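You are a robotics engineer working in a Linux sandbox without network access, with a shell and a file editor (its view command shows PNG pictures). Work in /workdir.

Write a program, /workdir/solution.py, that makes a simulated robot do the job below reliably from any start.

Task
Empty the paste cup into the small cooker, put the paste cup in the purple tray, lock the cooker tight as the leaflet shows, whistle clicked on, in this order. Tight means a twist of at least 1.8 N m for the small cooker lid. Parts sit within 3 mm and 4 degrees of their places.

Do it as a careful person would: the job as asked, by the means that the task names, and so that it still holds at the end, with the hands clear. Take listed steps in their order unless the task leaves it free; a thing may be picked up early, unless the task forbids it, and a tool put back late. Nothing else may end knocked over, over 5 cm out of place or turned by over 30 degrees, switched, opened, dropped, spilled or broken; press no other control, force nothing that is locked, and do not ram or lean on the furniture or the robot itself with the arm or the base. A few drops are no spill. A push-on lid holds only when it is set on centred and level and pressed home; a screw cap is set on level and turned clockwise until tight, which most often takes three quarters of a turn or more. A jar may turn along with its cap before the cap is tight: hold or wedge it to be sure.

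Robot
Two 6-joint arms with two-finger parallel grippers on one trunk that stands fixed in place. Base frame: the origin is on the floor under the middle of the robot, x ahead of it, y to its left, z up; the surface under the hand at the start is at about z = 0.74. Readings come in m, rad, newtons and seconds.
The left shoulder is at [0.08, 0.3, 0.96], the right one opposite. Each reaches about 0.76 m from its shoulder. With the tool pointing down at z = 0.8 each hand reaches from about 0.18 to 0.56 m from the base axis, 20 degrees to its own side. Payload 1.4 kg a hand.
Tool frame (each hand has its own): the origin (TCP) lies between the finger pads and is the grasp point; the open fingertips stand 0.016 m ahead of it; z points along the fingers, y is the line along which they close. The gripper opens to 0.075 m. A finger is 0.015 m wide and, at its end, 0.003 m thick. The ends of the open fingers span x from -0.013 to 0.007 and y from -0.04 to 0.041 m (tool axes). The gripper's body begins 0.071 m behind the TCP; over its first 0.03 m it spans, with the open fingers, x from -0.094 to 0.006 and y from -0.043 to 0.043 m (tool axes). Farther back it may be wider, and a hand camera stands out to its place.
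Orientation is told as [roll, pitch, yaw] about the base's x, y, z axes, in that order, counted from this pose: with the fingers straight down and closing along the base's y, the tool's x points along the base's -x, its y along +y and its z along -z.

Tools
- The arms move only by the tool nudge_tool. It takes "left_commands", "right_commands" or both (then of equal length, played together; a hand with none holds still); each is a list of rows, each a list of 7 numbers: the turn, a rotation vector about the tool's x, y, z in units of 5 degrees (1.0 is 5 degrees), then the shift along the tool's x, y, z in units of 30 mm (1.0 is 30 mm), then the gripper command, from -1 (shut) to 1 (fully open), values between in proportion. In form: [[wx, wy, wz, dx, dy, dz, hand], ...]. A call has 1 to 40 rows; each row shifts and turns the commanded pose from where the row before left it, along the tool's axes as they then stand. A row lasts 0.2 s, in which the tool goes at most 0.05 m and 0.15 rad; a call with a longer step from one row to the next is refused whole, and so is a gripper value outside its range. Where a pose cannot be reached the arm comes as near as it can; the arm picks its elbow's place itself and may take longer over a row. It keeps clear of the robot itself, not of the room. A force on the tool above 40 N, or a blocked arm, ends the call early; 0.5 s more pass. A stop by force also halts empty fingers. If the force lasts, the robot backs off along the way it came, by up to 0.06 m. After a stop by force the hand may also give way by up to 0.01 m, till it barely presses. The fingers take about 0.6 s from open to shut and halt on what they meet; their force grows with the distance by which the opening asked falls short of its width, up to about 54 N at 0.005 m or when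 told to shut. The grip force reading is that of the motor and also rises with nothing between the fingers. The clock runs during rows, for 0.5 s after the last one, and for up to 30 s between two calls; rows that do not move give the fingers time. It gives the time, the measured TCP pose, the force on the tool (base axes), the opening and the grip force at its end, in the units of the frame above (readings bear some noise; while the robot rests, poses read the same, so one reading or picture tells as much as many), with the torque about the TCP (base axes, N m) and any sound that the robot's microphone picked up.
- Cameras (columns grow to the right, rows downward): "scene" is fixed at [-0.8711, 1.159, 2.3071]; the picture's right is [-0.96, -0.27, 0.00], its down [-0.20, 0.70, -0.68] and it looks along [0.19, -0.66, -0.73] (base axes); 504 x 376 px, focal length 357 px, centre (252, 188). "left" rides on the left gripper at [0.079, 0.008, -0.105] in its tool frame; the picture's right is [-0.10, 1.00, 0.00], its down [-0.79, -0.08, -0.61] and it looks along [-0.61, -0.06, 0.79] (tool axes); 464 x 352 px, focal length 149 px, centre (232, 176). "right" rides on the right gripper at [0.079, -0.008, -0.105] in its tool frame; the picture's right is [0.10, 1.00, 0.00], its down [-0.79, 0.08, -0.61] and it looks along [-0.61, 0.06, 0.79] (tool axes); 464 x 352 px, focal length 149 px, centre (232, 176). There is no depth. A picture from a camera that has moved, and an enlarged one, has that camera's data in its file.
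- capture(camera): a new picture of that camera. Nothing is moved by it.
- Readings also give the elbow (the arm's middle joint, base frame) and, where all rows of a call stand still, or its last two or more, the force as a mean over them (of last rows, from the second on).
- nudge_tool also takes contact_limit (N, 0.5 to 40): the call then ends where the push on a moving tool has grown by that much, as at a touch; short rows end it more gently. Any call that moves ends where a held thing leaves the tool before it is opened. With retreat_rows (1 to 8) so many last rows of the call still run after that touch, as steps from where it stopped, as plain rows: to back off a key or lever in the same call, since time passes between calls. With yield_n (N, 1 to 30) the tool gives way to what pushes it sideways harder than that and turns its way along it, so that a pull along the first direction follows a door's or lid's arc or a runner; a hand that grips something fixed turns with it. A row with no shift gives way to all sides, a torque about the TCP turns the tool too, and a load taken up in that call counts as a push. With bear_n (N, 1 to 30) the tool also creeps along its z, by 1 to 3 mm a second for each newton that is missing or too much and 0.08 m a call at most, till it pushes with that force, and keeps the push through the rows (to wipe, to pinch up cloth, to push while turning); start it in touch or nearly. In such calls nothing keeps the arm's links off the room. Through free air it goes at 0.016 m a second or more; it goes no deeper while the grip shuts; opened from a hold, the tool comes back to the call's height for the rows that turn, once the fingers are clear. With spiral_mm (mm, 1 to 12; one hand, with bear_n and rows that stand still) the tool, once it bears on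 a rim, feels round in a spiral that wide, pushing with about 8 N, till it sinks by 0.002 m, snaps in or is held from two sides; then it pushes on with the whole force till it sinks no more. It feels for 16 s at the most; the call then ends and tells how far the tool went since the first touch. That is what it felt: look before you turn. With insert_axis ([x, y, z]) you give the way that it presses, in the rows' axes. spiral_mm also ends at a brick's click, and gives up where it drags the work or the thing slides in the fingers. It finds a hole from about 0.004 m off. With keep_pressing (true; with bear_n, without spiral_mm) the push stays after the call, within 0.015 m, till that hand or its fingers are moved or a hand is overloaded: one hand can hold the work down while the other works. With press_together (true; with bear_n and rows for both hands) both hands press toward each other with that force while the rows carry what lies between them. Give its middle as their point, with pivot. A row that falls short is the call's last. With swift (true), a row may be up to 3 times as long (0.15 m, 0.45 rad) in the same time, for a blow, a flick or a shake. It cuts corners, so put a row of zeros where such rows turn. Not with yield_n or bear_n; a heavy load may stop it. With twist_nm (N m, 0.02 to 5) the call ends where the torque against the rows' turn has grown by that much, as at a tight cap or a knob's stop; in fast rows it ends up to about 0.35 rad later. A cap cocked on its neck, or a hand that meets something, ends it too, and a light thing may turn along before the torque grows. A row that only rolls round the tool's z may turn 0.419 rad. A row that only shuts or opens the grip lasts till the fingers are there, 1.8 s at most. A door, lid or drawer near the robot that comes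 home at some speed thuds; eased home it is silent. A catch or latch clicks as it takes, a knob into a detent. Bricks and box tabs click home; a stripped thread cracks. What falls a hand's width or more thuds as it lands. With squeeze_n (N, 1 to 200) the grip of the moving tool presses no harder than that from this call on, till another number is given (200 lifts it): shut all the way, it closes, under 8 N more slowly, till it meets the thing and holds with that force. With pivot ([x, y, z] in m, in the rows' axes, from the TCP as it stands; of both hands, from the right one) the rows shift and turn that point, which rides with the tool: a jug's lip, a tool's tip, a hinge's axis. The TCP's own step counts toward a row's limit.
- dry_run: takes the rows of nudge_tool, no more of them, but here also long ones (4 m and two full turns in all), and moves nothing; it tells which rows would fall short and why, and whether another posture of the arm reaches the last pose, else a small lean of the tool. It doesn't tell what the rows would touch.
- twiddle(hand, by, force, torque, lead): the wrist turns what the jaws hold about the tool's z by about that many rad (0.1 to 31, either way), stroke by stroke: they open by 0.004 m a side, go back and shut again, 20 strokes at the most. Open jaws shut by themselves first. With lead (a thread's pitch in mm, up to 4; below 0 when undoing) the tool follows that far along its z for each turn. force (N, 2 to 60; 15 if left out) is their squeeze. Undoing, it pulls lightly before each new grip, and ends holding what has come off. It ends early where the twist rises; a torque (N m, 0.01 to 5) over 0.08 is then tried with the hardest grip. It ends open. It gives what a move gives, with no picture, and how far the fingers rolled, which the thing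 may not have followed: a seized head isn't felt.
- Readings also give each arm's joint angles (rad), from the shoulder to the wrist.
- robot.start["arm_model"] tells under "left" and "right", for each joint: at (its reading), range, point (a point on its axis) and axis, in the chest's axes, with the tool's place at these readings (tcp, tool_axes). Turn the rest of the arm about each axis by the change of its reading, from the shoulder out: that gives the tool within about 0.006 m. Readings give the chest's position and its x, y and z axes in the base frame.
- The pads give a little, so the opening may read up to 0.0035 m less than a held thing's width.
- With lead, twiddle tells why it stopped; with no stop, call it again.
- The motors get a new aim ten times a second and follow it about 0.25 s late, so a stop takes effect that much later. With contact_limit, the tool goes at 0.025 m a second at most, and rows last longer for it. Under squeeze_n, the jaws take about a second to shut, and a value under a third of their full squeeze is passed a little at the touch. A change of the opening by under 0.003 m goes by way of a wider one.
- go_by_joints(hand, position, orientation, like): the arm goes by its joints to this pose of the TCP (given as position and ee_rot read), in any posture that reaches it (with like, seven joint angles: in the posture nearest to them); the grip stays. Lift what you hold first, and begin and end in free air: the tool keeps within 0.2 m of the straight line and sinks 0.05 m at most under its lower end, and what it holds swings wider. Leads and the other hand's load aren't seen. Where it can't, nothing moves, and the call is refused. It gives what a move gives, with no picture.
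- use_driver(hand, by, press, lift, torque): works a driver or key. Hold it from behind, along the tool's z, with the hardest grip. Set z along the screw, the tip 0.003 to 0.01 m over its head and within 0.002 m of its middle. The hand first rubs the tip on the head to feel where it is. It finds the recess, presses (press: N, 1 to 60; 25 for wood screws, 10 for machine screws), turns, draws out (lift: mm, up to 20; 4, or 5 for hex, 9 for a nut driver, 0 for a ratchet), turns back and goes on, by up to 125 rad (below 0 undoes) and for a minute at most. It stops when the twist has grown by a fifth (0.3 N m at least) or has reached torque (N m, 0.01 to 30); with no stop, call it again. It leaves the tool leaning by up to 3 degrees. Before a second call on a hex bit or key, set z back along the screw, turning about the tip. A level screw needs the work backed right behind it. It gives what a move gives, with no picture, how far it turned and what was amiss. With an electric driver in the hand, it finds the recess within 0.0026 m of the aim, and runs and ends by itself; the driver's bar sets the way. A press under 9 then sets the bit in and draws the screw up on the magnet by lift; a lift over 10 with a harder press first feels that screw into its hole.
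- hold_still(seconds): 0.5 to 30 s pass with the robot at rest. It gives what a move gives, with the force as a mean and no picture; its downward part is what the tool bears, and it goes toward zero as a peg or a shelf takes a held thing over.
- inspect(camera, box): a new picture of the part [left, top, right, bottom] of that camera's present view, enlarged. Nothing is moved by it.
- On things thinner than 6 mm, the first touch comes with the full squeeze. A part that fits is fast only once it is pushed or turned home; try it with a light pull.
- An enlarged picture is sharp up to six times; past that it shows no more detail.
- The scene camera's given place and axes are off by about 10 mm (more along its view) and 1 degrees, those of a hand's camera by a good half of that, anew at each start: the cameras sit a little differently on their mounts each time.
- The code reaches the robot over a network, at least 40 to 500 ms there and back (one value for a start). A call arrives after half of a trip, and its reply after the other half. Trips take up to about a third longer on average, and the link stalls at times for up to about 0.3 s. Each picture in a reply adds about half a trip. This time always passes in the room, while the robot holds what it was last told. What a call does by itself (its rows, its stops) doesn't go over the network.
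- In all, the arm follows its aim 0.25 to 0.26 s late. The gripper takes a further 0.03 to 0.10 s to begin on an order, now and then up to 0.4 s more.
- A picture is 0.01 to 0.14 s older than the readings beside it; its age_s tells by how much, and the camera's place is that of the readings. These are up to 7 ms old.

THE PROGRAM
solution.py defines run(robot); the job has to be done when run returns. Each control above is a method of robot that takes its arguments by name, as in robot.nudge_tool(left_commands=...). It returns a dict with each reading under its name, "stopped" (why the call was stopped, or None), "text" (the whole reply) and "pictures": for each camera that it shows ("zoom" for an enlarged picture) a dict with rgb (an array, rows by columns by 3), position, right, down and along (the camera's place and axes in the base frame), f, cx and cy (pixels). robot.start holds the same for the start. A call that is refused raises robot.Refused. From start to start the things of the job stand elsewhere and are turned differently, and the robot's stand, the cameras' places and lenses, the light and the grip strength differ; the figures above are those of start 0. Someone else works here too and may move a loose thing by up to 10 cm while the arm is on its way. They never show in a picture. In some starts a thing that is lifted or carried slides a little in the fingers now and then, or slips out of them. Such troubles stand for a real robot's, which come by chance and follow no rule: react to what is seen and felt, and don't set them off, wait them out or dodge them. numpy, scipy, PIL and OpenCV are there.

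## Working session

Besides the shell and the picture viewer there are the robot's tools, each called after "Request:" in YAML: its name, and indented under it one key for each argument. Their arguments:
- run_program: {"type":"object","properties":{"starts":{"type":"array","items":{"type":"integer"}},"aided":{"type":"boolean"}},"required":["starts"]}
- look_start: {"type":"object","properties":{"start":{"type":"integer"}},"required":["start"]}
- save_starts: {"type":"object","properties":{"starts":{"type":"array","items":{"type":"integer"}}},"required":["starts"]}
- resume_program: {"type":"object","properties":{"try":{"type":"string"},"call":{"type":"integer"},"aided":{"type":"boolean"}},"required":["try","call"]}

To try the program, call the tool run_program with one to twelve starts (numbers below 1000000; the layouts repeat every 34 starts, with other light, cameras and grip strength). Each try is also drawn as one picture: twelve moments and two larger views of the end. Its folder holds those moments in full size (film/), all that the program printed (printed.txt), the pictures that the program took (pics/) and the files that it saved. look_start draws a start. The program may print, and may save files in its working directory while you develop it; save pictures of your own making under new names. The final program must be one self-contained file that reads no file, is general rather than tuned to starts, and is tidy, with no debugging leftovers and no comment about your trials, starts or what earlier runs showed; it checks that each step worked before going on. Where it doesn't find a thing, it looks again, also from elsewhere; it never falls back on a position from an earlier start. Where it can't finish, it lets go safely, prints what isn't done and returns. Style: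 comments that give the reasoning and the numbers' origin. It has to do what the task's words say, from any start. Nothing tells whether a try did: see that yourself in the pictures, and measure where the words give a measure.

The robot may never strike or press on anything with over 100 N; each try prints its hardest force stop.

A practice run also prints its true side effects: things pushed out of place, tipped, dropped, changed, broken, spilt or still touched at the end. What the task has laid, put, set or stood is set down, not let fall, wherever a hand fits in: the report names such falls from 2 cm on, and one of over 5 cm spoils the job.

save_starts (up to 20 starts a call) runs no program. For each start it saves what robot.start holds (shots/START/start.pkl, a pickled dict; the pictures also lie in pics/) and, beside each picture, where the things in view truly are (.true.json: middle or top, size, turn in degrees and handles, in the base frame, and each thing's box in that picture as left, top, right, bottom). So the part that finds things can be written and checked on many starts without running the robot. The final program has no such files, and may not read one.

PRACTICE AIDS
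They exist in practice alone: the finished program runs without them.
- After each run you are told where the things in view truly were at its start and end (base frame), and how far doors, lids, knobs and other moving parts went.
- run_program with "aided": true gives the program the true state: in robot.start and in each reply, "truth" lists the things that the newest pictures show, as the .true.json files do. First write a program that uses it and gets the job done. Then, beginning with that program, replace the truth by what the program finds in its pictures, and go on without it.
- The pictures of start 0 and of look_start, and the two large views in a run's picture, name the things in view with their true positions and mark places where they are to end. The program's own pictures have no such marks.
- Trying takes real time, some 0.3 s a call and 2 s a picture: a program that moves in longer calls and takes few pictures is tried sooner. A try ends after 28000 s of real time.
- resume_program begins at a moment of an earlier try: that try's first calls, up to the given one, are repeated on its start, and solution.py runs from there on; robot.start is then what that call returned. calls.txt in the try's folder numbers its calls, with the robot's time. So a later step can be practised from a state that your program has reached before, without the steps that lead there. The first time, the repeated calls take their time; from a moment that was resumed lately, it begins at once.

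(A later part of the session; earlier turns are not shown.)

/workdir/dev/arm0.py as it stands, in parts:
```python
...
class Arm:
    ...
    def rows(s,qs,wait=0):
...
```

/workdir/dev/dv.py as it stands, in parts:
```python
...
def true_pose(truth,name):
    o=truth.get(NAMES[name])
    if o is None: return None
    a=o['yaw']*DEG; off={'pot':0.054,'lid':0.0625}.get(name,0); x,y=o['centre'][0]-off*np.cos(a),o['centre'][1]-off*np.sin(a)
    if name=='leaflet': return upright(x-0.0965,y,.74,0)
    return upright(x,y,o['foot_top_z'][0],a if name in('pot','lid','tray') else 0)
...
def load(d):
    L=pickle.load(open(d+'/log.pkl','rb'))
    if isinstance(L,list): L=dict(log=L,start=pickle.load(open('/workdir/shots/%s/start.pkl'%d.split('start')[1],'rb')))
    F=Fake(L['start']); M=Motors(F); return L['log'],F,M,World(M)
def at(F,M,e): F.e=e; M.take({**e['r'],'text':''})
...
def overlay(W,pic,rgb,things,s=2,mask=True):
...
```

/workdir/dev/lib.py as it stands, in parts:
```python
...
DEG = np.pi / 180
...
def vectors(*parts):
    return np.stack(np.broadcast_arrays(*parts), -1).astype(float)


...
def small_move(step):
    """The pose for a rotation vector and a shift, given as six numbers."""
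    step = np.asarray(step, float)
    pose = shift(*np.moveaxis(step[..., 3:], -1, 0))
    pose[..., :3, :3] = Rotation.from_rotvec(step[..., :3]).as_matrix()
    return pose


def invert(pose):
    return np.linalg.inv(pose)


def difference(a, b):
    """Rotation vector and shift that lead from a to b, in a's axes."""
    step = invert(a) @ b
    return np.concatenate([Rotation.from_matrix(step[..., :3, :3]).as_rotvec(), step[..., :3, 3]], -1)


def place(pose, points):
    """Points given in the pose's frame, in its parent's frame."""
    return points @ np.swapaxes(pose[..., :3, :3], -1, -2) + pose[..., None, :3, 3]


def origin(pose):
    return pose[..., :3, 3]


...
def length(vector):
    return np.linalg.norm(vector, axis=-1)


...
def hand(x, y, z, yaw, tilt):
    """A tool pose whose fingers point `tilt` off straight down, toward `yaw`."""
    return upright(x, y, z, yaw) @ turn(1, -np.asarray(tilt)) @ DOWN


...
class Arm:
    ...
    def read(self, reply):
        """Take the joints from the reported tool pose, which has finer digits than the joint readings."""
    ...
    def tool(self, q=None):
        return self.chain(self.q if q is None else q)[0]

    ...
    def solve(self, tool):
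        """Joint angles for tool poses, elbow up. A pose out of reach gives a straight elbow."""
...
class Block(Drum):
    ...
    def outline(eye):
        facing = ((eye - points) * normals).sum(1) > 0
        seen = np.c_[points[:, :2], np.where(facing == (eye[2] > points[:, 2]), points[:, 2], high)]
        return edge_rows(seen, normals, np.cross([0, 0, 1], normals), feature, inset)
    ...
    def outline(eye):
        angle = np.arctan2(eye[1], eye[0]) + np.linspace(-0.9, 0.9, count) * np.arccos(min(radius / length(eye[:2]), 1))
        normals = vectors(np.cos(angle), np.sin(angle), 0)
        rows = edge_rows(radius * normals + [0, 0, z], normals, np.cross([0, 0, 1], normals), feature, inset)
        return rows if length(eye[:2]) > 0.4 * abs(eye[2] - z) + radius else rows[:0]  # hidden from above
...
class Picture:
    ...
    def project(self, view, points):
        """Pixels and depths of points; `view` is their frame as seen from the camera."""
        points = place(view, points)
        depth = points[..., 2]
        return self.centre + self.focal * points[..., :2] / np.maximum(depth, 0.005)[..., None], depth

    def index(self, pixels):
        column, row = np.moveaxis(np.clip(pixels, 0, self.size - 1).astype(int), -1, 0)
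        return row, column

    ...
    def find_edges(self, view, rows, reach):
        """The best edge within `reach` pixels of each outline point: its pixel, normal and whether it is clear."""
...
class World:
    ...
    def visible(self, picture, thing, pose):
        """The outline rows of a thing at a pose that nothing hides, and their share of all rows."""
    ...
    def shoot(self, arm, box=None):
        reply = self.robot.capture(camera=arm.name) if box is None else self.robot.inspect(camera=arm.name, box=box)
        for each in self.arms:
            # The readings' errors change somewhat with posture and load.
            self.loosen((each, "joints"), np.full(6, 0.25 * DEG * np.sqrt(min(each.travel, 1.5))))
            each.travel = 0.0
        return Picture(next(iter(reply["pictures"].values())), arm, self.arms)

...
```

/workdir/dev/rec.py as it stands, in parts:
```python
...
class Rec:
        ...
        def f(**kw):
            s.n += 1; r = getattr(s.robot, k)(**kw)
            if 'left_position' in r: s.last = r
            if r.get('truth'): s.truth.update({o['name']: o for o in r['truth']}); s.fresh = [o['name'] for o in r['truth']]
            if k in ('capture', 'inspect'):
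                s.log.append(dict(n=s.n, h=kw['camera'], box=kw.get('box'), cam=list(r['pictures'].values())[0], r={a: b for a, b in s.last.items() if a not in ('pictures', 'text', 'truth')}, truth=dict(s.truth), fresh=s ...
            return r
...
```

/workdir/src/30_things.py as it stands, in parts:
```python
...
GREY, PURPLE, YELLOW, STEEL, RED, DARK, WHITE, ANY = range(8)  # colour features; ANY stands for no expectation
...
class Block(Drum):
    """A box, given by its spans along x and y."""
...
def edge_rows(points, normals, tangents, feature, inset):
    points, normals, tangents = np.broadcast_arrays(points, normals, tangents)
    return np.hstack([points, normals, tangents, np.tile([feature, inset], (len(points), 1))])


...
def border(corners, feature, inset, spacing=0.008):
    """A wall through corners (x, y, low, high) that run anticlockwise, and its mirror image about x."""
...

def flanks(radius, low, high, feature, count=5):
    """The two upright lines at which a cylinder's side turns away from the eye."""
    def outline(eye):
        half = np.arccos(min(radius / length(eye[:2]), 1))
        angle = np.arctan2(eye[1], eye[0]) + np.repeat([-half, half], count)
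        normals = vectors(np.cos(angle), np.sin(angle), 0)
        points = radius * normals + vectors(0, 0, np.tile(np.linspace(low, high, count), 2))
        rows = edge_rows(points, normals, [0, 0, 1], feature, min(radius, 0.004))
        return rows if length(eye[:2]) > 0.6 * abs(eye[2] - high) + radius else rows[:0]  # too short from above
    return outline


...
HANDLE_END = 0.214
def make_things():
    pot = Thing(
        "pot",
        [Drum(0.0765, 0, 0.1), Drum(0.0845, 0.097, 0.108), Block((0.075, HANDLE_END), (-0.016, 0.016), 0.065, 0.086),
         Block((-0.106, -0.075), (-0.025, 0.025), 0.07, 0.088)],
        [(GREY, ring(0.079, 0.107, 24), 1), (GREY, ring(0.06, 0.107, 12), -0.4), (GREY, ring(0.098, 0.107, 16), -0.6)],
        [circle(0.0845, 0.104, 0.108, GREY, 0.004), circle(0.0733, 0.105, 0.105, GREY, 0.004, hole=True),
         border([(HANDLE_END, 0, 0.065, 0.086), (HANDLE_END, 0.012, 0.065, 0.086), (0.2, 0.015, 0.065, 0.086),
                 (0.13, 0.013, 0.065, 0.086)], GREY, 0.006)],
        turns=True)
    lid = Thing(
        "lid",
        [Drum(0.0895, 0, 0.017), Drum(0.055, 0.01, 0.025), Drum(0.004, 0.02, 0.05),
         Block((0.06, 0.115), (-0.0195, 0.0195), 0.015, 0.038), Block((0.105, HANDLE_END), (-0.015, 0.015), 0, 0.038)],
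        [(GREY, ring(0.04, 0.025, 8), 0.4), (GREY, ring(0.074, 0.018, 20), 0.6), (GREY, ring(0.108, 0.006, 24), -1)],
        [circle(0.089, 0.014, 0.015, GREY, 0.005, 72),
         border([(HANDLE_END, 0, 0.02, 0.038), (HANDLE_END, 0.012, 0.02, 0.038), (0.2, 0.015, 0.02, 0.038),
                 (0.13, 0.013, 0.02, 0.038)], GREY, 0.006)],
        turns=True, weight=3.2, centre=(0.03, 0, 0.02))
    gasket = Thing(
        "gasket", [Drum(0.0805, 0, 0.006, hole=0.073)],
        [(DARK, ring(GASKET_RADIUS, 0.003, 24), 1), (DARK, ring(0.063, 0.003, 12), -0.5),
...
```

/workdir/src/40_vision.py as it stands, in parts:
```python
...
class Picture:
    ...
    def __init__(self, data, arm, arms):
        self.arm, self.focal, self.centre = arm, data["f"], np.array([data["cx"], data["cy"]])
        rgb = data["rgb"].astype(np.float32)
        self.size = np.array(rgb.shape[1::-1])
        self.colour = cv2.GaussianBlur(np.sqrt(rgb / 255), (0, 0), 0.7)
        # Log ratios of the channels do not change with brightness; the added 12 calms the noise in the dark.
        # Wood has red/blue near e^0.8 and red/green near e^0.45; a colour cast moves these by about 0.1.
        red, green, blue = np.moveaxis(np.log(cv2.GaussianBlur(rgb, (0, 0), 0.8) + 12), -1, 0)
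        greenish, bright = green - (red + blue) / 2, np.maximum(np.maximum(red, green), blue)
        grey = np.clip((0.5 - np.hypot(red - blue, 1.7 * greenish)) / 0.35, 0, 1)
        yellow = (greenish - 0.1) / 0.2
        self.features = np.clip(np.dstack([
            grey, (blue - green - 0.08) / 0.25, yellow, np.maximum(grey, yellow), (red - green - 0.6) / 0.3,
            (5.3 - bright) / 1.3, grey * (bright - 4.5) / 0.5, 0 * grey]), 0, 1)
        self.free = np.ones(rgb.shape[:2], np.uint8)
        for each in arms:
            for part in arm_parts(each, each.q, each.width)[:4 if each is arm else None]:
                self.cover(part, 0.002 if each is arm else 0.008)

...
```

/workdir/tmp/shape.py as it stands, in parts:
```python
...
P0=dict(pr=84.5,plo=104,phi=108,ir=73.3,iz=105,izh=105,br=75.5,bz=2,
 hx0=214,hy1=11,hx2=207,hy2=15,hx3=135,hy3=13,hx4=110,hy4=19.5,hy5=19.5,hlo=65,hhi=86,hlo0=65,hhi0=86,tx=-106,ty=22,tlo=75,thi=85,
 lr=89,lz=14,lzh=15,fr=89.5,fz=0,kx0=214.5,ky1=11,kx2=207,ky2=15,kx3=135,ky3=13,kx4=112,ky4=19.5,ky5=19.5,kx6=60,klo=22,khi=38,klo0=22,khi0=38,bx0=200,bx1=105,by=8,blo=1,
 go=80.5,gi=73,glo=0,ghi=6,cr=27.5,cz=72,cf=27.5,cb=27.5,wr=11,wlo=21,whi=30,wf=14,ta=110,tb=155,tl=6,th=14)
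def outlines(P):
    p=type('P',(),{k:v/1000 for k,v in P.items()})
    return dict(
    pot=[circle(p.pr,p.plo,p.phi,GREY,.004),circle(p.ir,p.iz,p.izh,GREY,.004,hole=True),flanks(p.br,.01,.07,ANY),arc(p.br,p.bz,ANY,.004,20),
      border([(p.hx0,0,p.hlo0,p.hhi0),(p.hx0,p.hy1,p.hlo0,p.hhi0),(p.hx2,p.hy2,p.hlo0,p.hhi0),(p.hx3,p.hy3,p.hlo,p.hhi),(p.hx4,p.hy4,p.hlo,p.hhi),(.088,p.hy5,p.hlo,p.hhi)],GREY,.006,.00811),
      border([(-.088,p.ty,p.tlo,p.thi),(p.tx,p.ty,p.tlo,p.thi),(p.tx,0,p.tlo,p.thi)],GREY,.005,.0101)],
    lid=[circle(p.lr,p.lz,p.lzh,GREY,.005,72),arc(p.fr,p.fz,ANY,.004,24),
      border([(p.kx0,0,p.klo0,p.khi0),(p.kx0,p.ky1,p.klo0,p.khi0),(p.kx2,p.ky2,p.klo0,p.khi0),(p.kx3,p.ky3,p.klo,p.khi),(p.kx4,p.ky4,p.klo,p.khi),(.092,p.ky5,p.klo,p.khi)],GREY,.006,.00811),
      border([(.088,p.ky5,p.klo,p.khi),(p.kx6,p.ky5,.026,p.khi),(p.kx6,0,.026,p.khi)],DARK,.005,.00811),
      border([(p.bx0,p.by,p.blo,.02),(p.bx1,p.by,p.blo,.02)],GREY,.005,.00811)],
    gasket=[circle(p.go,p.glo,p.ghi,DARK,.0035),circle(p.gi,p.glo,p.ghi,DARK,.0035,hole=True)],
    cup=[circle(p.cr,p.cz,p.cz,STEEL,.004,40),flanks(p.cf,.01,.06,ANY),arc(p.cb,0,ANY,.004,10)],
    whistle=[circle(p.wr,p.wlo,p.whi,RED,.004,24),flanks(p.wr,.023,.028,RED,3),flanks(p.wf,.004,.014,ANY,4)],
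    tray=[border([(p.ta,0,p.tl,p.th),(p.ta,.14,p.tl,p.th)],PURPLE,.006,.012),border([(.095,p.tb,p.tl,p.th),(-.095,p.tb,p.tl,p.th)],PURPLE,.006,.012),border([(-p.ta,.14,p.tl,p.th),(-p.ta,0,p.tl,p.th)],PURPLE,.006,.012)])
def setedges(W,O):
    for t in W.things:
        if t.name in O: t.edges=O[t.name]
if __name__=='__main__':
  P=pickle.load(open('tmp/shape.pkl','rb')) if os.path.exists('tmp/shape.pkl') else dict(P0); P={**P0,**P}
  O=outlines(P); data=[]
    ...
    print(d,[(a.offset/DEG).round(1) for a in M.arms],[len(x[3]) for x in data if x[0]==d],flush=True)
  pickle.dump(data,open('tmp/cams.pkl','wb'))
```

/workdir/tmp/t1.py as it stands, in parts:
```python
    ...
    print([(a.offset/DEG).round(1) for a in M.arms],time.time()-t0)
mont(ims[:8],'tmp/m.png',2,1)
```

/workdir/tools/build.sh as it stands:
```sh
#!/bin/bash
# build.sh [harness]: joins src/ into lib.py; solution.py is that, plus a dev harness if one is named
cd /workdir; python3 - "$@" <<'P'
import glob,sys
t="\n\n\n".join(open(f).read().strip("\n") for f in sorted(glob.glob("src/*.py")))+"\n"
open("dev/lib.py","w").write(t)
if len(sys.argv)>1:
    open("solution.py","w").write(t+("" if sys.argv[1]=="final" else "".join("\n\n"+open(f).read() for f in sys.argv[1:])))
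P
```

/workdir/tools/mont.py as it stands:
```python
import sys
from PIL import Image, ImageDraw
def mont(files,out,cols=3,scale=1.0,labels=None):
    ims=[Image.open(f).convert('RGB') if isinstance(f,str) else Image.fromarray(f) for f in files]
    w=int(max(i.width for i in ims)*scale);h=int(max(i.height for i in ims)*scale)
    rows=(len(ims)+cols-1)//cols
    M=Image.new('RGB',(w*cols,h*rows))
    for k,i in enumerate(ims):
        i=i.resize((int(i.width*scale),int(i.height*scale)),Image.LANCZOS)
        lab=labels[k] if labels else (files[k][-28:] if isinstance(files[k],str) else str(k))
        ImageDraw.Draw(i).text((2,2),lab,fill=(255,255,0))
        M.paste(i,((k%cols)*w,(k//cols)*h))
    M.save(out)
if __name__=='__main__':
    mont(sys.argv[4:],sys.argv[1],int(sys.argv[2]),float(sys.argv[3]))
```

```bash
cd /workdir; cat > tmp/shape2.py <<'EOF'
import sys; sys.path[:0]=['dev','tmp']
from shape import *
from scipy.sparse import lil_matrix
P=pickle.load(open('tmp/shape.pkl','rb')) if os.path.exists('tmp/shape.pkl') else dict(P0); P={**P0,**P}; keys=list(P0)
data=pickle.load(open('tmp/cams.pkl','rb')); S={}; pics=[]
for d,i,cam,seen in data:
    if d not in S:
        log,F,M,W=load(d); tr=log[-1]['truth']; S[d]=(log,F,M,W,len(S),{})
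        for t in W.things: t.pose=true_pose(tr,t.name); S[d][5][t.name]=t.pose
    if seen: pics.append([d,i,cam,seen,cam])
names=['pot','lid','gasket','cup','whistle','tray']
nP=len(keys); nT=len(S)*18; N=nP+nT+6*len(pics); xT=np.zeros(nT); xC=np.zeros((len(pics),6))
for it,reach in enumerate((2.5,2,1.5,1.5)):
    O=outlines(P); Os=[outlines({**P,k:P[k]+1e-3}) for k in keys]
    H=np.zeros((N,N)); b=np.zeros(N); stat={}
    pri=np.r_[np.full(nP,1/3.**2),np.tile([1/(.3*DEG)**2,1/.0004**2,1/.0004**2],nT//3),np.tile([1/(.6*DEG)**2]*3+[1/.003**2]*3,len(pics))]
    H+=np.diag(pri); b-=pri*np.r_[[P[k]-P0[k] for k in keys],xT,xC.ravel()]; ims=[]
    for j,(d,i,cam0,seen,_) in enumerate(pics):
        log,F,M,W,si,T0=S[d]; e=log[i]; at(F,M,e); arm=M.arms[e['h']=='right']; setedges(W,O)
        pic=W.shoot(arm); cam=cam0@small_move(xC[j]); arm.camera=lambda c=cam: c
        for k,n in enumerate(names): x=xT[si*18+3*k:][:3]; getattr(W,n).pose=T0[n]@small_move([0,0,x[0],x[1],x[2],0])
        for n in seen:
            t=getattr(W,n); k=names.index(n); eye=place(invert(t.pose),origin(cam)[None])[0]
            allrows=t.outline(eye); rows,_=W.visible(pic,t,t.pose)
            if len(rows)<8: continue
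            ix=[np.flatnonzero((allrows==r).all(1))[0] for r in rows]; grp=np.concatenate([[g]*len(f(eye)) for g,f in enumerate(t.edges)])[ix]
            view=invert(cam)@t.pose; dep=pic.project(view,rows[:,:3])[1]; bl=max(1,.0007*pic.focal/np.median(dep)); px,nr,cl=pic.find_edges(view,rows,reach*bl)
            ms=lambda v,X=rows[:,:3]:((px-pic.project(v,X)[0])*nr).sum(-1)
            r=ms(view); w=cl/(1+(r/(.4*reach*bl))**2)/np.hypot(.3,.0002*pic.focal/dep)**2*.3
            J=np.zeros((len(r),nP+9))
            for a,o in enumerate(Os):
                if keys[a][0] in dict(pot='piblht',lid='lfkb',gasket='g',cup='c',whistle='w',tray='t')[n]:
                    X=np.vstack([f(eye) for f in o[n]])
                    if len(X)==len(allrows):
                        v=(r-ms(view,X[ix,:3]))/1e-3; J[:,a]=np.where(abs(v)<30,v,0)
            J[:,nP:nP+3]=(r-ms(view@small_move(1e-6*np.eye(6)[2:5]))).T/1e-6
            J[:,nP+3:]=(r-ms(invert(cam@small_move(1e-6*np.eye(6)))@t.pose)).T/1e-6
            I=np.r_[np.arange(nP),nP+si*18+3*k+np.arange(3),nP+nT+6*j+np.arange(6)]
            H[np.ix_(I,I)]+=J.T@(J*w[:,None]); b[I]+=J.T@(w*r)
            for g in set(grp): stat.setdefault((n,int(g)),[]).append(np.c_[r,cl,r*dep/pic.focal*1e3][grp==g])
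        if it==3 and '022' in d and e['box']: ims.append(overlay(W,pic,e['cam']['rgb'],[getattr(W,n) for n in seen],s=2,mask=False))
        del arm.camera
    x=np.linalg.solve(H,b)
    for a,k in enumerate(keys): P[k]+=x[a]
    xT+=x[nP:nP+nT]; xC+=x[nP+nT:].reshape(-1,6)
sd=np.sqrt(np.diag(np.linalg.inv(H))[:nP])
print(' '.join('%s=%.2f(%.1f)'%(k,P[k],s) for k,s in zip(keys,sd)))
for k,v in sorted(stat.items()): v=np.vstack(v); c=v[:,1]>0; print(k,len(v),'clear %.2f mad px %.2f mm %.2f'%(c.mean(),np.median(abs(v[c,0])),np.median(abs(v[c,2]))),end='; ')
print('\nthing sd',xT.reshape(-1,6,3).std(0)*[1/DEG,1e3,1e3],'cam',xC.std(0)*np.r_[[1/DEG]*3,[1e3]*3])
pickle.dump(P,open('tmp/shape.pkl','wb')); mont(ims[-8:-2],'tmp/m.png',2,1)
EOF
time python3 tmp/shape2.py; python3 tmp/shape.py >/dev/null; python3 tmp/shape2.py
```

```text
pr=84.29(0.0) plo=106.62(0.2) phi=108.31(0.2) ir=73.78(0.0) iz=102.81(0.2) izh=105.73(0.2) br=75.91(0.1) bz=7.21(0.2) hx0=213.71(0.1) hy1=9.89(1.8) hx2=206.24(2.4) hy2=13.66(0.2) hx3=138.76(0.6) hy3=11.81(0.1) hx4=113.54(0.8) hy4=17.60(0.2) hy5=17.93(0.2) hlo=70.32(0.3) hhi=89.43(0.2) hlo0=70.60(0.4) hhi0=88.47(0.2) tx=-104.09(0.1) ty=22.95(0.2) tlo=78.28(0.4) thi=85.29(0.3) lr=86.78(0.1) lz=12.96(0.2) lzh=16.65(0.2) fr=88.33(0.1) fz=-0.03(0.2) kx0=213.84(0.2) ky1=8.72(0.4) kx2=206.68(0.5) ky2=13.75(0.1) kx3=137.73(0.8) ky3=12.55(0.1) kx4=115.48(1.2) ky4=17.94(0.2) ky5=18.79(0.1) kx6=59.73(0.2) klo=18.36(0.2) khi=32.34(0.3) klo0=18.82(0.3) khi0=32.91(0.3) bx0=200.00(3.0) bx1=105.00(3.0) by=7.81(1.6) blo=-0.40(1.2) go=80.67(0.0) gi=72.24(0.0) glo=0.03(0.2) ghi=3.37(0.2) cr=27.31(0.0) cz=71.69(0.2) cf=26.21(0.1) cb=25.00(0.1) wr=10.72(0.0) wlo=19.45(0.2) whi=28.15(0.2) wf=13.70(0.1) ta=108.87(0.1) tb=153.88(0.1) tl=2.95(0.2) th=9.53(0.2)
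('cup', 0) 2563 clear 0.94 mad px 0.41 mm 0.63; ('cup', 1) 307 clear 0.90 mad px 0.46 mm 0.84; ('cup', 2) 427 clear 0.89 mad px 0.47 mm 0.98; ('gasket', 0) 4867 clear 0.95 mad px 0.19 mm 0.42; ('gasket', 1) 4908 clear 0.96 mad px 0.18 mm 0.38; ('lid', 0) 3767 clear 0.98 mad px 0.21 mm 0.49; ('lid', 1) 1075 clear 0.90 mad px 0.24 mm 0.47; ('lid', 2) 1799 clear 0.92 mad px 0.44 mm 0.84; ('lid', 3) 692 clear 0.67 mad px 0.54 mm 1.26; ('lid', 4) 107 clear 0.96 mad px 0.44 mm 1.12; ('pot', 0) 4420 clear 0.96 mad px 0.29 mm 0.53; ('pot', 1) 3644 clear 0.89 mad px 0.23 mm 0.42; ('pot', 2) 458 clear 0.82 mad px 0.24 mm 0.62; ('pot', 3) 1325 clear 0.96 mad px 0.56 mm 1.27; ('pot', 4) 2523 clear 0.77 mad px 0.37 mm 0.61; ('pot', 5) 376 clear 0.95 mad px 0.29 mm 0.61; ('tray', 0) 1553 clear 0.98 mad px 0.30 mm 0.59; ('tray', 1) 2128 clear 0.99 mad px 0.26 mm 0.59; ('tray', 2) 1762 clear 0.99 mad px 0.19 mm 0.48; ('whistle', 0) 1669 clear 1.00 mad px 0.18 mm 0.36; ('whistle', 1) 192 clear 1.00 mad px 0.30 mm 0.58; ('whistle', 2) 456 clear 0.86 mad px 0.33 mm 0.62; 
thing sd [[0.1974 0.2871 0.2957]
 [0.437  0.2836 0.328 ]
 [0.     0.2645 0.3607]
 [0.     0.2917 0.3285]
 [0.     0.2847 0.3031]
 [0.1729 0.2506 0.3643]] cam [0.4243 0.2648 0.296  1.7516 2.7127 2.0706]
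pr=84.22(0.0) plo=106.72(0.2) phi=107.84(0.2) ir=73.61(0.0) iz=102.61(0.2) izh=105.13(0.2) br=75.97(0.1) bz=7.99(0.2) hx0=213.65(0.1) hy1=8.65(0.2) hx2=206.88(0.3) hy2=14.17(0.1) hx3=139.65(0.6) hy3=12.32(0.1) hx4=114.37(0.9) hy4=17.62(0.1) hy5=18.40(0.1) hlo=73.39(0.2) hhi=88.56(0.2) hlo0=73.65(0.2) hhi0=87.68(0.2) tx=-103.85(0.1) ty=23.05(0.2) tlo=78.15(0.4) thi=84.93(0.3) lr=86.69(0.1) lz=12.58(0.2) lzh=16.42(0.2) fr=87.99(0.1) fz=-0.71(0.2) kx0=213.90(0.1) ky1=8.76(0.4) kx2=206.83(0.5) ky2=13.49(0.2) kx3=139.71(0.9) ky3=12.49(0.1) kx4=115.81(1.1) ky4=17.76(0.2) ky5=18.70(0.1) kx6=60.97(0.2) klo=16.62(0.2) khi=31.64(0.3) klo0=17.99(0.3) khi0=31.76(0.4) bx0=200.00(3.0) bx1=105.00(3.0) by=8.11(1.7) blo=3.19(2.1) go=80.67(0.0) gi=72.21(0.0) glo=-0.68(0.2) ghi=2.64(0.2) cr=27.32(0.0) cz=70.98(0.2) cf=25.95(0.1) cb=24.33(0.1) wr=10.70(0.0) wlo=18.63(0.2) whi=27.37(0.2) wf=13.66(0.1) ta=108.70(0.1) tb=153.68(0.1) tl=1.98(0.2) th=8.72(0.2)
('cup', 0) 2853 clear 0.94 mad px 0.41 mm 0.64; ('cup', 1) 332 clear 0.89 mad px 0.45 mm 0.80; ('cup', 2) 371 clear 0.90 mad px 0.32 mm 0.62; ('gasket', 0) 5056 clear 0.96 mad px 0.19 mm 0.42; ('gasket', 1) 5097 clear 0.96 mad px 0.18 mm 0.39; ('lid', 0) 3949 clear 0.98 mad px 0.20 mm 0.46; ('lid', 1) 1105 clear 0.90 mad px 0.22 mm 0.47; ('lid', 2) 1532 clear 0.91 mad px 0.37 mm 0.69; ('lid', 3) 643 clear 0.73 mad px 0.52 mm 1.20; ('lid', 4) 5 clear 1.00 mad px 0.53 mm 1.63; ('pot', 0) 4816 clear 0.95 mad px 0.27 mm 0.51; ('pot', 1) 3702 clear 0.87 mad px 0.22 mm 0.41; ('pot', 2) 504 clear 0.82 mad px 0.25 mm 0.59; ('pot', 3) 1463 clear 0.97 mad px 0.40 mm 0.85; ('pot', 4) 2862 clear 0.90 mad px 0.22 mm 0.38; ('pot', 5) 398 clear 0.95 mad px 0.29 mm 0.58; ('tray', 0) 1734 clear 0.99 mad px 0.26 mm 0.55; ('tray', 1) 2308 clear 0.99 mad px 0.27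 mm 0.59; ('tray', 2) 1949 clear 1.00 mad px 0.20 mm 0.47; ('whistle', 0) 1706 clear 1.00 mad px 0.18 mm 0.36; ('whistle', 1) 188 clear 1.00 mad px 0.24 mm 0.52; ('whistle', 2) 472 clear 0.85 mad px 0.35 mm 0.63; 
thing sd [[0.2061 0.2659 0.2918]
 [0.3025 0.3148 0.2769]
 [0.     0.2936 0.3783]
 [0.     0.3054 0.3301]
 [0.     0.282  0.2903]
 [0.152  0.3277 0.3612]] cam [0.3318 0.1626 0.1235 1.1175 2.2831 1.4722]
real	1m31.505s
user	1m29.580s
sys	0m0.630s
```

View /workdir/tmp/m.png

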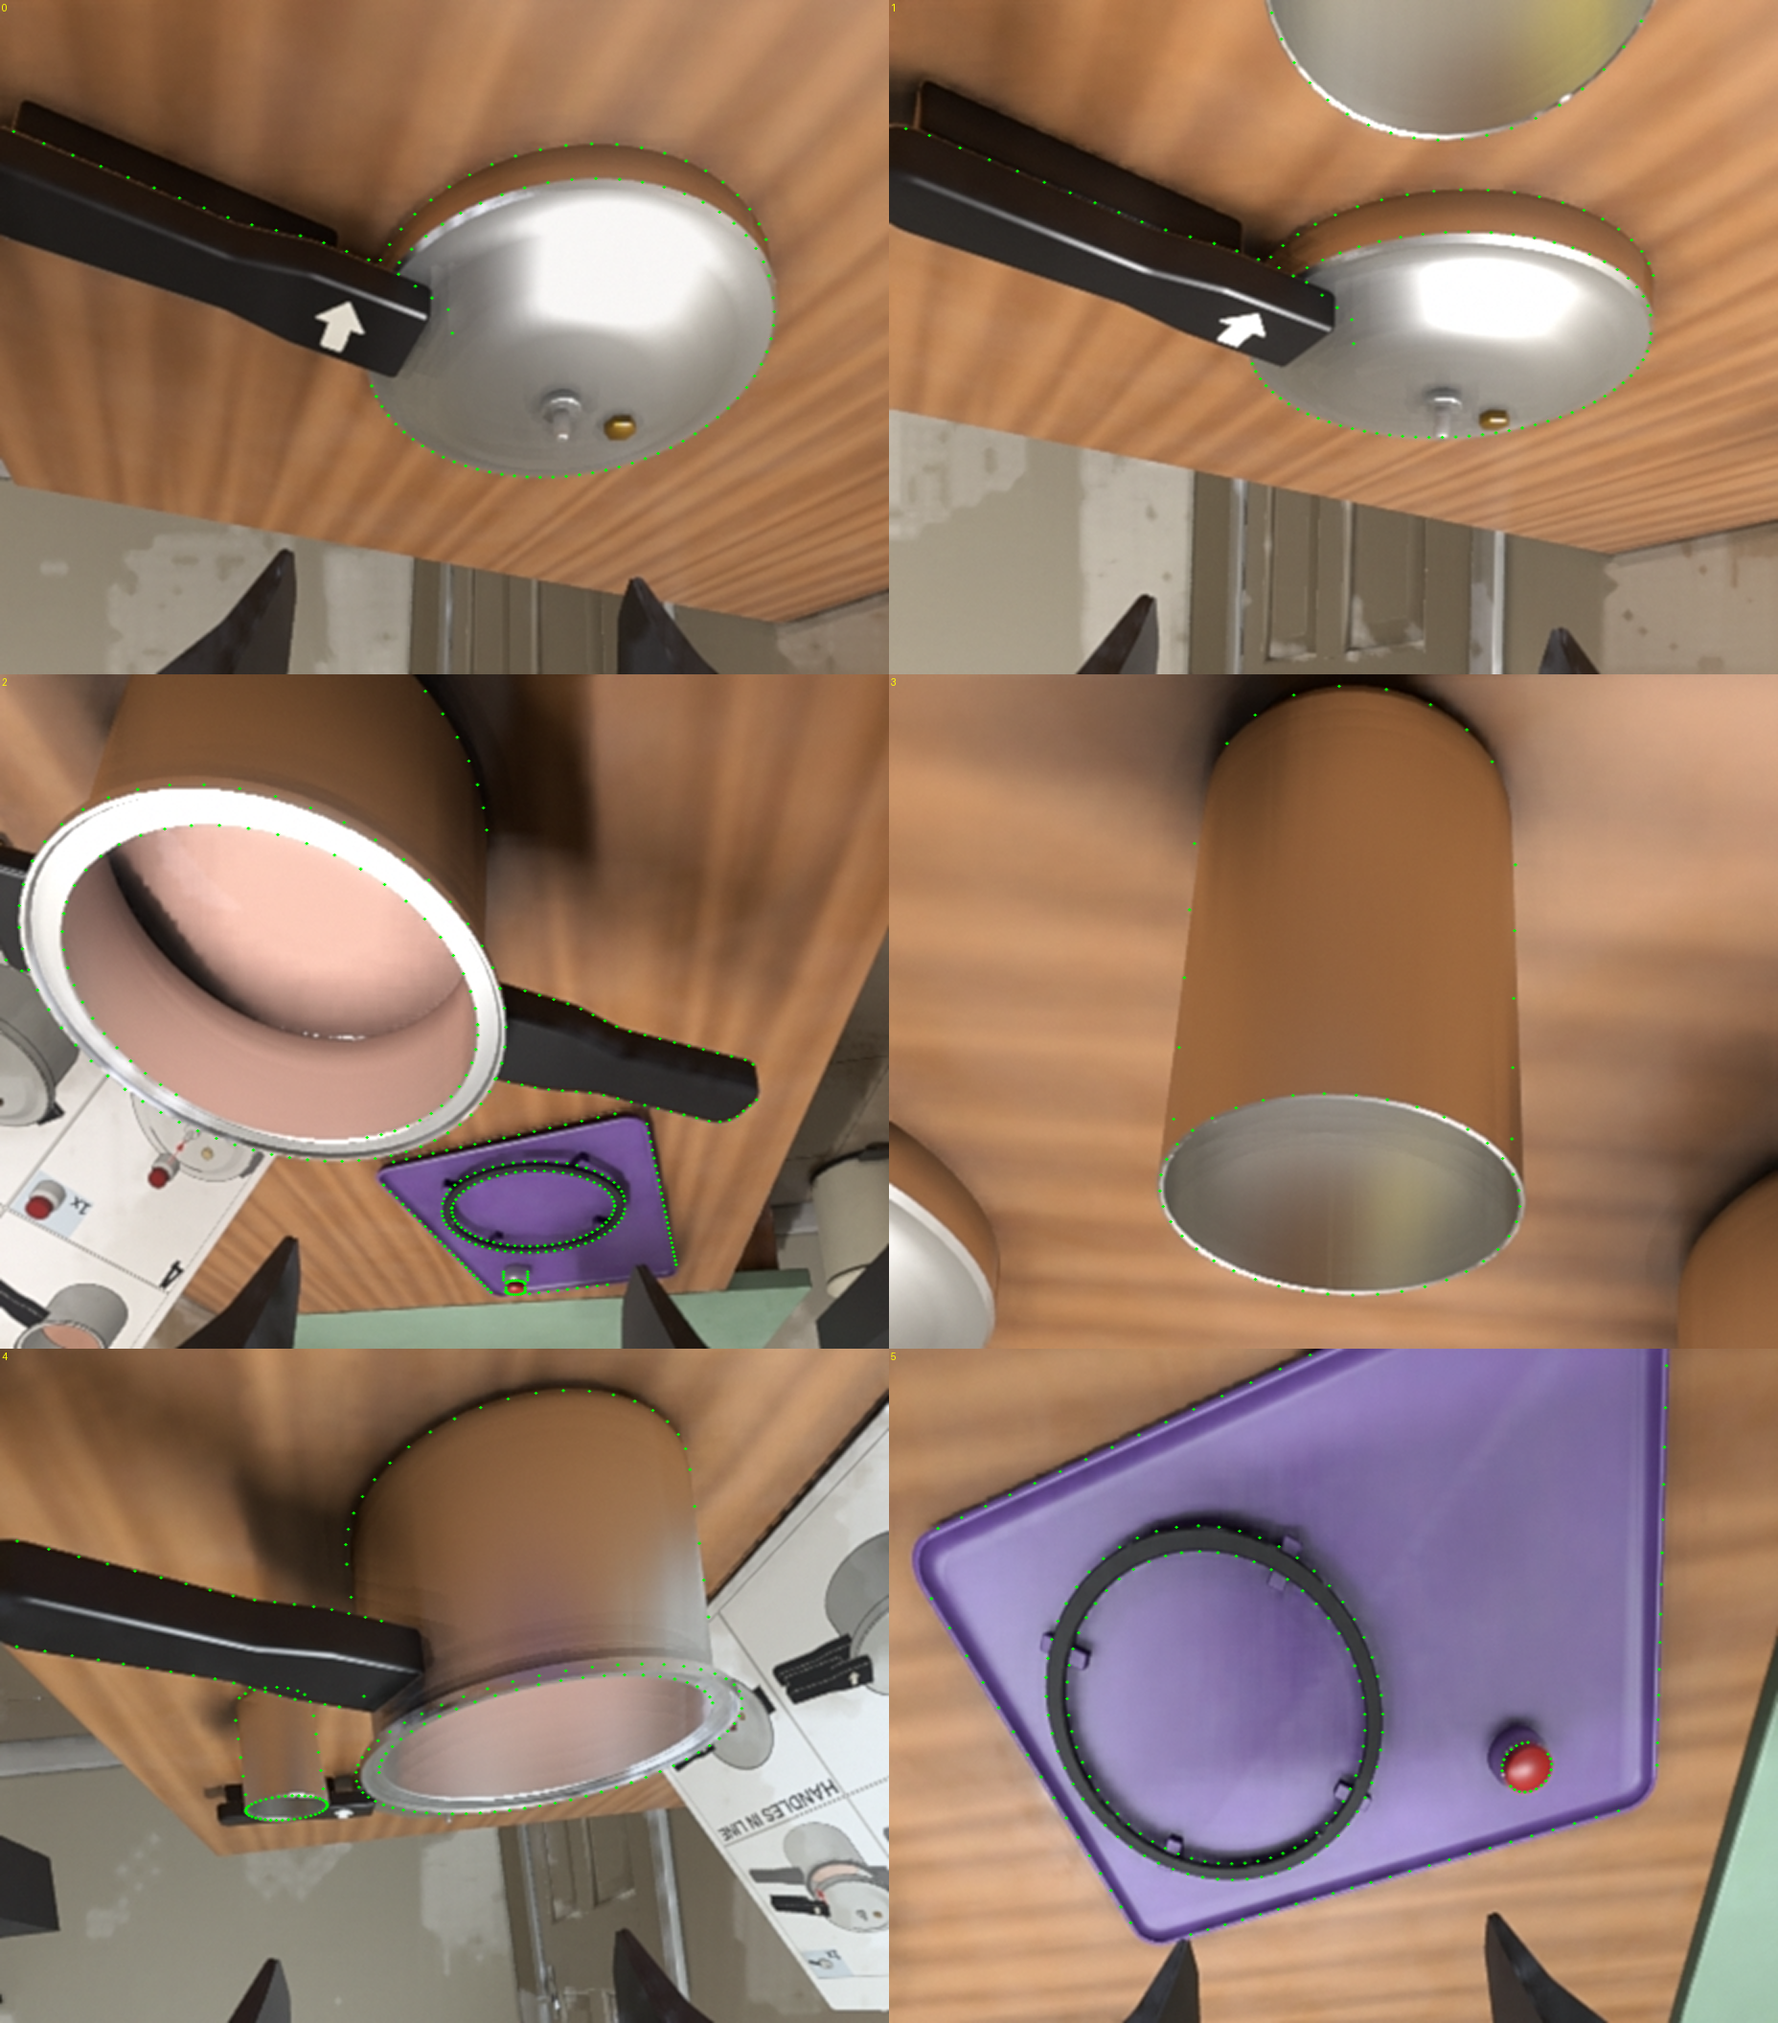

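```bash
cd /workdir; python3 - <<'EOF'
p='src/30_things.py'; t=open(p).read()
t=t.replace('''def flanks(radius, low, high, feature, count=5):
    """The two upright lines at which a cylinder's side turns away from the eye."""
    def outline(eye):
        half = np.arccos(min(radius / length(eye[:2]), 1))
        angle = np.arctan2(eye[1], eye[0]) + np.repeat([-half, half], count)
        normals = vectors(np.cos(angle), np.sin(angle), 0)
        points = radius * normals + vectors(0, 0, np.tile(np.linspace(low, high, count), 2))
        rows = edge_rows(points, normals, [0, 0, 1], feature, min(radius, 0.004))
''','''def flanks(radius, low, high, feature, count=5, flare=0.0):
    """The two lines at which a round wall turns away from the eye; its radius grows by `flare` per height."""
    def outline(eye):
        half = np.arccos(min((radius + flare * eye[2]) / length(eye[:2]), 1))
        angle = np.arctan2(eye[1], eye[0]) + np.repeat([-half, half], count)
        normals, z = vectors(np.cos(angle), np.sin(angle), 0), np.tile(np.linspace(low, high, count), 2)
        points = (radius + flare * z)[:, None] * normals + vectors(0, 0, z)
        rows = edge_rows(points, normals, flare * normals + [0, 0, 1], feature, min(radius, 0.004))
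''')
t=t.replace("Block((0.06, 0.115), (-0.0195, 0.0195), 0.015, 0.038), Block((0.105, HANDLE_END), (-0.015, 0.015), 0, 0.038)]","Block((0.06, 0.12), (-0.019, 0.019), 0.017, 0.033), Block((0.12, HANDLE_END), (-0.014, 0.014), 0.017, 0.033),\n         Block((0.1, 0.195), (-0.008, 0.008), 0, 0.017)]")
t=t.replace("Block((0.075, HANDLE_END), (-0.016, 0.016), 0.065, 0.086),\n         Block((-0.106, -0.075), (-0.025, 0.025), 0.07, 0.088)]","Block((0.075, 0.12), (-0.019, 0.019), 0.073, 0.089),\n         Block((0.12, HANDLE_END), (-0.014, 0.014), 0.073, 0.089), Block((-0.105, -0.075), (-0.023, 0.023), 0.076, 0.087)]")
open(p,'w').write(t)
p='tmp/shape.py'; t=open(p).read()
t=t.replace("flanks(p.cf,.01,.06,ANY)","flanks(p.cf,.01,.06,ANY,5,p.cg/.072)").replace("cb=27.5,","cb=24.5,cg=3,").replace("cf=27.5","cf=24.5").replace("bx0=200,bx1=105,by=8,blo=1","by=9,blo=0").replace("p.bx0","0.19").replace("p.bx1",".11")
t=t.replace("hlo=65,hhi=86,hlo0=65,hhi0=86","hlo=73,hhi=89,hlo0=73,hhi0=89").replace("klo=22,khi=38,klo0=22,khi0=38","klo=17,khi=32,klo0=17,khi0=32").replace("bz=2","bz=7").replace("      border([(.088,p.ky5,p.klo,p.khi),(p.kx6,p.ky5,.026,p.khi),(p.kx6,0,.026,p.khi)],DARK,.005,.00811),\n","      border([(.085,p.ky5,p.klo,p.khi),(p.kx6,p.ky5,p.klo1,p.khi),(p.kx6,0,p.klo1,p.khi)],DARK,.005,.00811),\n").replace("kx6=60,","kx6=62,klo1=21,")
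open(p,'w').write(t)
import pickle; P=pickle.load(open('tmp/shape.pkl','rb')); P.update(cf=24.5,by=9,blo=0,kx6=63); P.pop('bx0');P.pop('bx1'); pickle.dump(P,open('tmp/shape.pkl','wb'))
p='tmp/shape2.py'; t=open(p).read()
t=t.replace("pri=np.r_[np.full(nP,1/3.**2)","pri=np.r_[[1/{'phi':.05,'fz':.05,'cz':.2}.get(k,3.)**2 for k in keys]")
t=t.replace("            H[np.ix_(I,I)]+=J.T@(J*w[:,None]); b[I]+=J.T@(w*r)","            Wm=np.diag(w)-np.outer(w,w)/(w.sum()+1/.25**2); H[np.ix_(I,I)]+=J.T@Wm@J; b[I]+=J.T@Wm@r")
t=t.replace("print(k,len(v),'clear %.2f mad px %.2f mm %.2f'%(c.mean(),np.median(abs(v[c,0])),np.median(abs(v[c,2]))),end='; ')","print(k[0],k[1],'%.2f %+.2f'%(np.median(abs(v[c,0])),np.median(v[c,0])),end='; ')").replace("'%s=%.2f(%.1f)'%(k,P[k],s)","'%s=%.1f'%(k,P[k])")
open(p,'w').write(t)
EOF
tools/build.sh; python3 tmp/shape.py >/dev/null; cp tmp/shape.pkl tmp/shape0.pkl; python3 tmp/shape2.py; cp tmp/shape.pkl tmp/shape1.pkl; sed -i 's|cv2.GaussianBlur(np.sqrt(rgb / 255), (0, 0), 0.7)|cv2.GaussianBlur(rgb / 255, (0, 0), 0.7)|' src/40_vision.py; tools/build.sh;  python3 tmp/shape2.py
```

```text
pr=84.2 plo=107.1 phi=108.0 ir=73.7 iz=102.8 izh=105.5 br=75.9 bz=8.5 hx0=213.8 hy1=8.1 hx2=207.5 hy2=14.1 hx3=139.8 hy3=12.0 hx4=114.8 hy4=17.2 hy5=18.1 hlo=73.5 hhi=89.2 hlo0=74.0 hhi0=87.8 tx=-103.9 ty=23.0 tlo=78.6 thi=85.0 lr=86.6 lz=13.1 lzh=16.9 fr=88.1 fz=-0.0 kx0=213.3 ky1=9.0 kx2=205.9 ky2=13.2 kx3=139.8 ky3=12.5 kx4=115.1 ky4=17.9 ky5=18.7 kx6=64.8 klo1=25.0 klo=17.0 khi=31.8 klo0=17.2 khi0=32.4 by=10.0 blo=0.9 go=80.6 gi=72.1 glo=-0.3 ghi=2.9 cr=27.3 cz=71.3 cf=24.5 cb=23.6 cg=3.4 wr=10.7 wlo=18.8 whi=27.7 wf=13.7 ta=108.8 tb=153.7 tl=3.8 th=8.4
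cup 0 0.40 -0.01; cup 1 0.22 +0.03; cup 2 0.34 +0.08; gasket 0 0.19 -0.00; gasket 1 0.18 +0.00; lid 0 0.23 +0.03; lid 1 0.21 +0.04; lid 2 0.28 +0.02; lid 3 0.41 -0.02; lid 4 0.31 -0.01; pot 0 0.28 +0.05; pot 1 0.22 +0.06; pot 2 0.23 -0.01; pot 3 0.42 -0.01; pot 4 0.22 +0.02; pot 5 0.29 +0.04; tray 0 0.32 +0.09; tray 1 0.33 +0.13; tray 2 0.28 +0.14; whistle 0 0.19 -0.03; whistle 1 0.23 +0.11; whistle 2 0.33 +0.00; 
thing sd [[0.1966 0.2563 0.3199]
 [0.2969 0.274  0.225 ]
 [0.     0.2574 0.3405]
 [0.     0.2721 0.293 ]
 [0.     0.2659 0.2797]
 [0.1404 0.2869 0.2855]] cam [0.2767 0.1542 0.1002 1.0652 1.7131 1.3638]
pr=84.2 plo=107.4 phi=108.0 ir=73.8 iz=102.8 izh=105.6 br=75.9 bz=8.8 hx0=213.8 hy1=7.9 hx2=207.8 hy2=14.1 hx3=139.9 hy3=12.0 hx4=114.9 hy4=17.2 hy5=18.0 hlo=73.3 hhi=89.3 hlo0=73.7 hhi0=88.1 tx=-104.0 ty=23.0 tlo=78.3 thi=85.1 lr=86.6 lz=13.1 lzh=16.8 fr=88.2 fz=-0.0 kx0=213.6 ky1=8.9 kx2=206.3 ky2=13.6 kx3=140.1 ky3=12.8 kx4=114.7 ky4=18.2 ky5=18.8 kx6=69.7 klo1=20.7 klo=17.2 khi=31.5 klo0=17.3 khi0=32.1 by=10.6 blo=1.1 go=80.6 gi=72.1 glo=-0.2 ghi=3.3 cr=27.4 cz=71.5 cf=24.7 cb=23.4 cg=3.2 wr=10.7 wlo=18.7 whi=27.9 wf=13.8 ta=109.2 tb=154.1 tl=8.7 th=8.3
cup 0 0.38 +0.01; cup 1 0.25 +0.02; cup 2 0.36 +0.17; gasket 0 0.16 +0.02; gasket 1 0.17 +0.03; lid 0 0.22 +0.00; lid 1 0.21 +0.03; lid 2 0.23 +0.02; lid 3 0.37 -0.07; lid 4 0.23 -0.04; pot 0 0.26 +0.05; pot 1 0.22 +0.06; pot 2 0.24 +0.01; pot 3 0.43 -0.01; pot 4 0.20 +0.02; pot 5 0.28 +0.05; tray 0 0.22 +0.07; tray 1 0.24 +0.10; tray 2 0.23 +0.12; whistle 0 0.17 -0.01; whistle 1 0.26 +0.10; whistle 2 0.28 +0.00; 
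thing sd [[0.2037 0.2565 0.3362]
 [0.3046 0.2715 0.1947]
 [0.     0.2432 0.2842]
 [0.     0.288  0.2986]
 [0.     0.2529 0.2596]
 [0.1932 0.2189 0.2953]] cam [0.2852 0.1671 0.1072 1.1013 1.7682 1.2956]
```

```bash
cd /workdir; python3 tmp/shape.py > tmp/o.txt; python3 tmp/shape2.py | head -1; python3 - <<'EOF'
import sys,re; sys.path[:0]=['dev']
from dv import *
O=[np.array([float(v) for v in m.split(',')])*DEG for m in re.findall(r'array\(\[([^\]]*)\]',open('tmp/o.txt').read())]; O=np.array(O)
log,F,M,W=load('runs/021_start0'); a=M.arms[0]
print('sd',(O/DEG).std(0)); 
for T in (a.tool(),hand(.45,.3,.78,0,0),hand(.55,.3,.78,0,30*DEG),hand(.45,.3,.85,0,20*DEG),hand(.45,.1,.8,0,50*DEG),hand(.35,.3,1.0,0,20*DEG)):
    q=a.solve(T); d=difference(T,a.tool(q+O)); w=(T[:3,:3]@d[:,3:].T).T; print(origin(T),'mean',(w.mean(0)*1e3).round(1),'sd',(w.std(0)*1e3).round(1),(d[:,:3].std(0)/DEG).round(1))
print((O.mean(0)/DEG).round(2)); print(np.corrcoef(O.T).round(2))
EOF
```

```text
pr=84.2 plo=107.5 phi=108.0 ir=73.8 iz=102.8 izh=105.6 br=75.9 bz=8.8 hx0=213.9 hy1=8.0 hx2=207.8 hy2=14.2 hx3=139.9 hy3=12.1 hx4=114.9 hy4=17.2 hy5=18.0 hlo=73.4 hhi=89.4 hlo0=74.0 hhi0=88.2 tx=-104.0 ty=23.1 tlo=78.3 thi=85.0 lr=86.6 lz=13.1 lzh=16.7 fr=88.2 fz=-0.0 kx0=213.6 ky1=8.9 kx2=206.9 ky2=13.6 kx3=139.9 ky3=12.7 kx4=115.0 ky4=18.1 ky5=18.7 kx6=70.6 klo1=18.9 klo=17.0 khi=31.5 klo0=16.9 khi0=31.8 by=10.7 blo=1.0 go=80.5 gi=72.1 glo=-0.1 ghi=3.5 cr=27.4 cz=71.5 cf=24.6 cb=23.2 cg=3.2 wr=10.7 wlo=18.7 whi=28.0 wf=13.8 ta=109.2 tb=154.2 tl=8.8 th=8.5
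sd [0.6292 1.5134 1.757  2.0889 1.2631 2.1457]
[0.3975 0.3005 0.884 ] mean [-2.1 -0.9 -0.3] sd [1.7 2.4 2.1] [1.3 1.8 2.5]
[0.45 0.3  0.78] mean [-2.8 -1.1 -1.2] sd [2.9 2.6 3.3] [1.3 1.8 2.5]
[0.55 0.3  0.78] mean [-2.6 -1.4 -3.8] sd [2.4 3.2 6.7] [1.1 1.8 2.4]
[0.45 0.3  0.85] mean [-2.1 -1.1 -1.9] sd [1.7 2.6 3.6] [1.1 1.8 2.5]
[0.45 0.1  0.8 ] mean [-1.7 -0.3 -4.3] sd [1.8 3.2 7.4] [0.8 1.7 2.7]
[0.35 0.3  1.  ] mean [-1.9 -0.8 -0.3] sd [1.5 2.4 1.9] [1.1 1.8 2.5]
[-0.16  0.73 -0.77  1.29 -0.12  0.52]
[[ 1.   -0.18  0.27 -0.3  -0.68 -0.42]
 [-0.18  1.   -0.97  0.96 -0.34  0.25]
 [ 0.27 -0.97  1.   -0.99  0.31 -0.23]
 [-0.3   0.96 -0.99  1.   -0.29  0.25]
 [-0.68 -0.34  0.31 -0.29  1.   -0.01]
 [-0.42  0.25 -0.23  0.25 -0.01  1.  ]]
```

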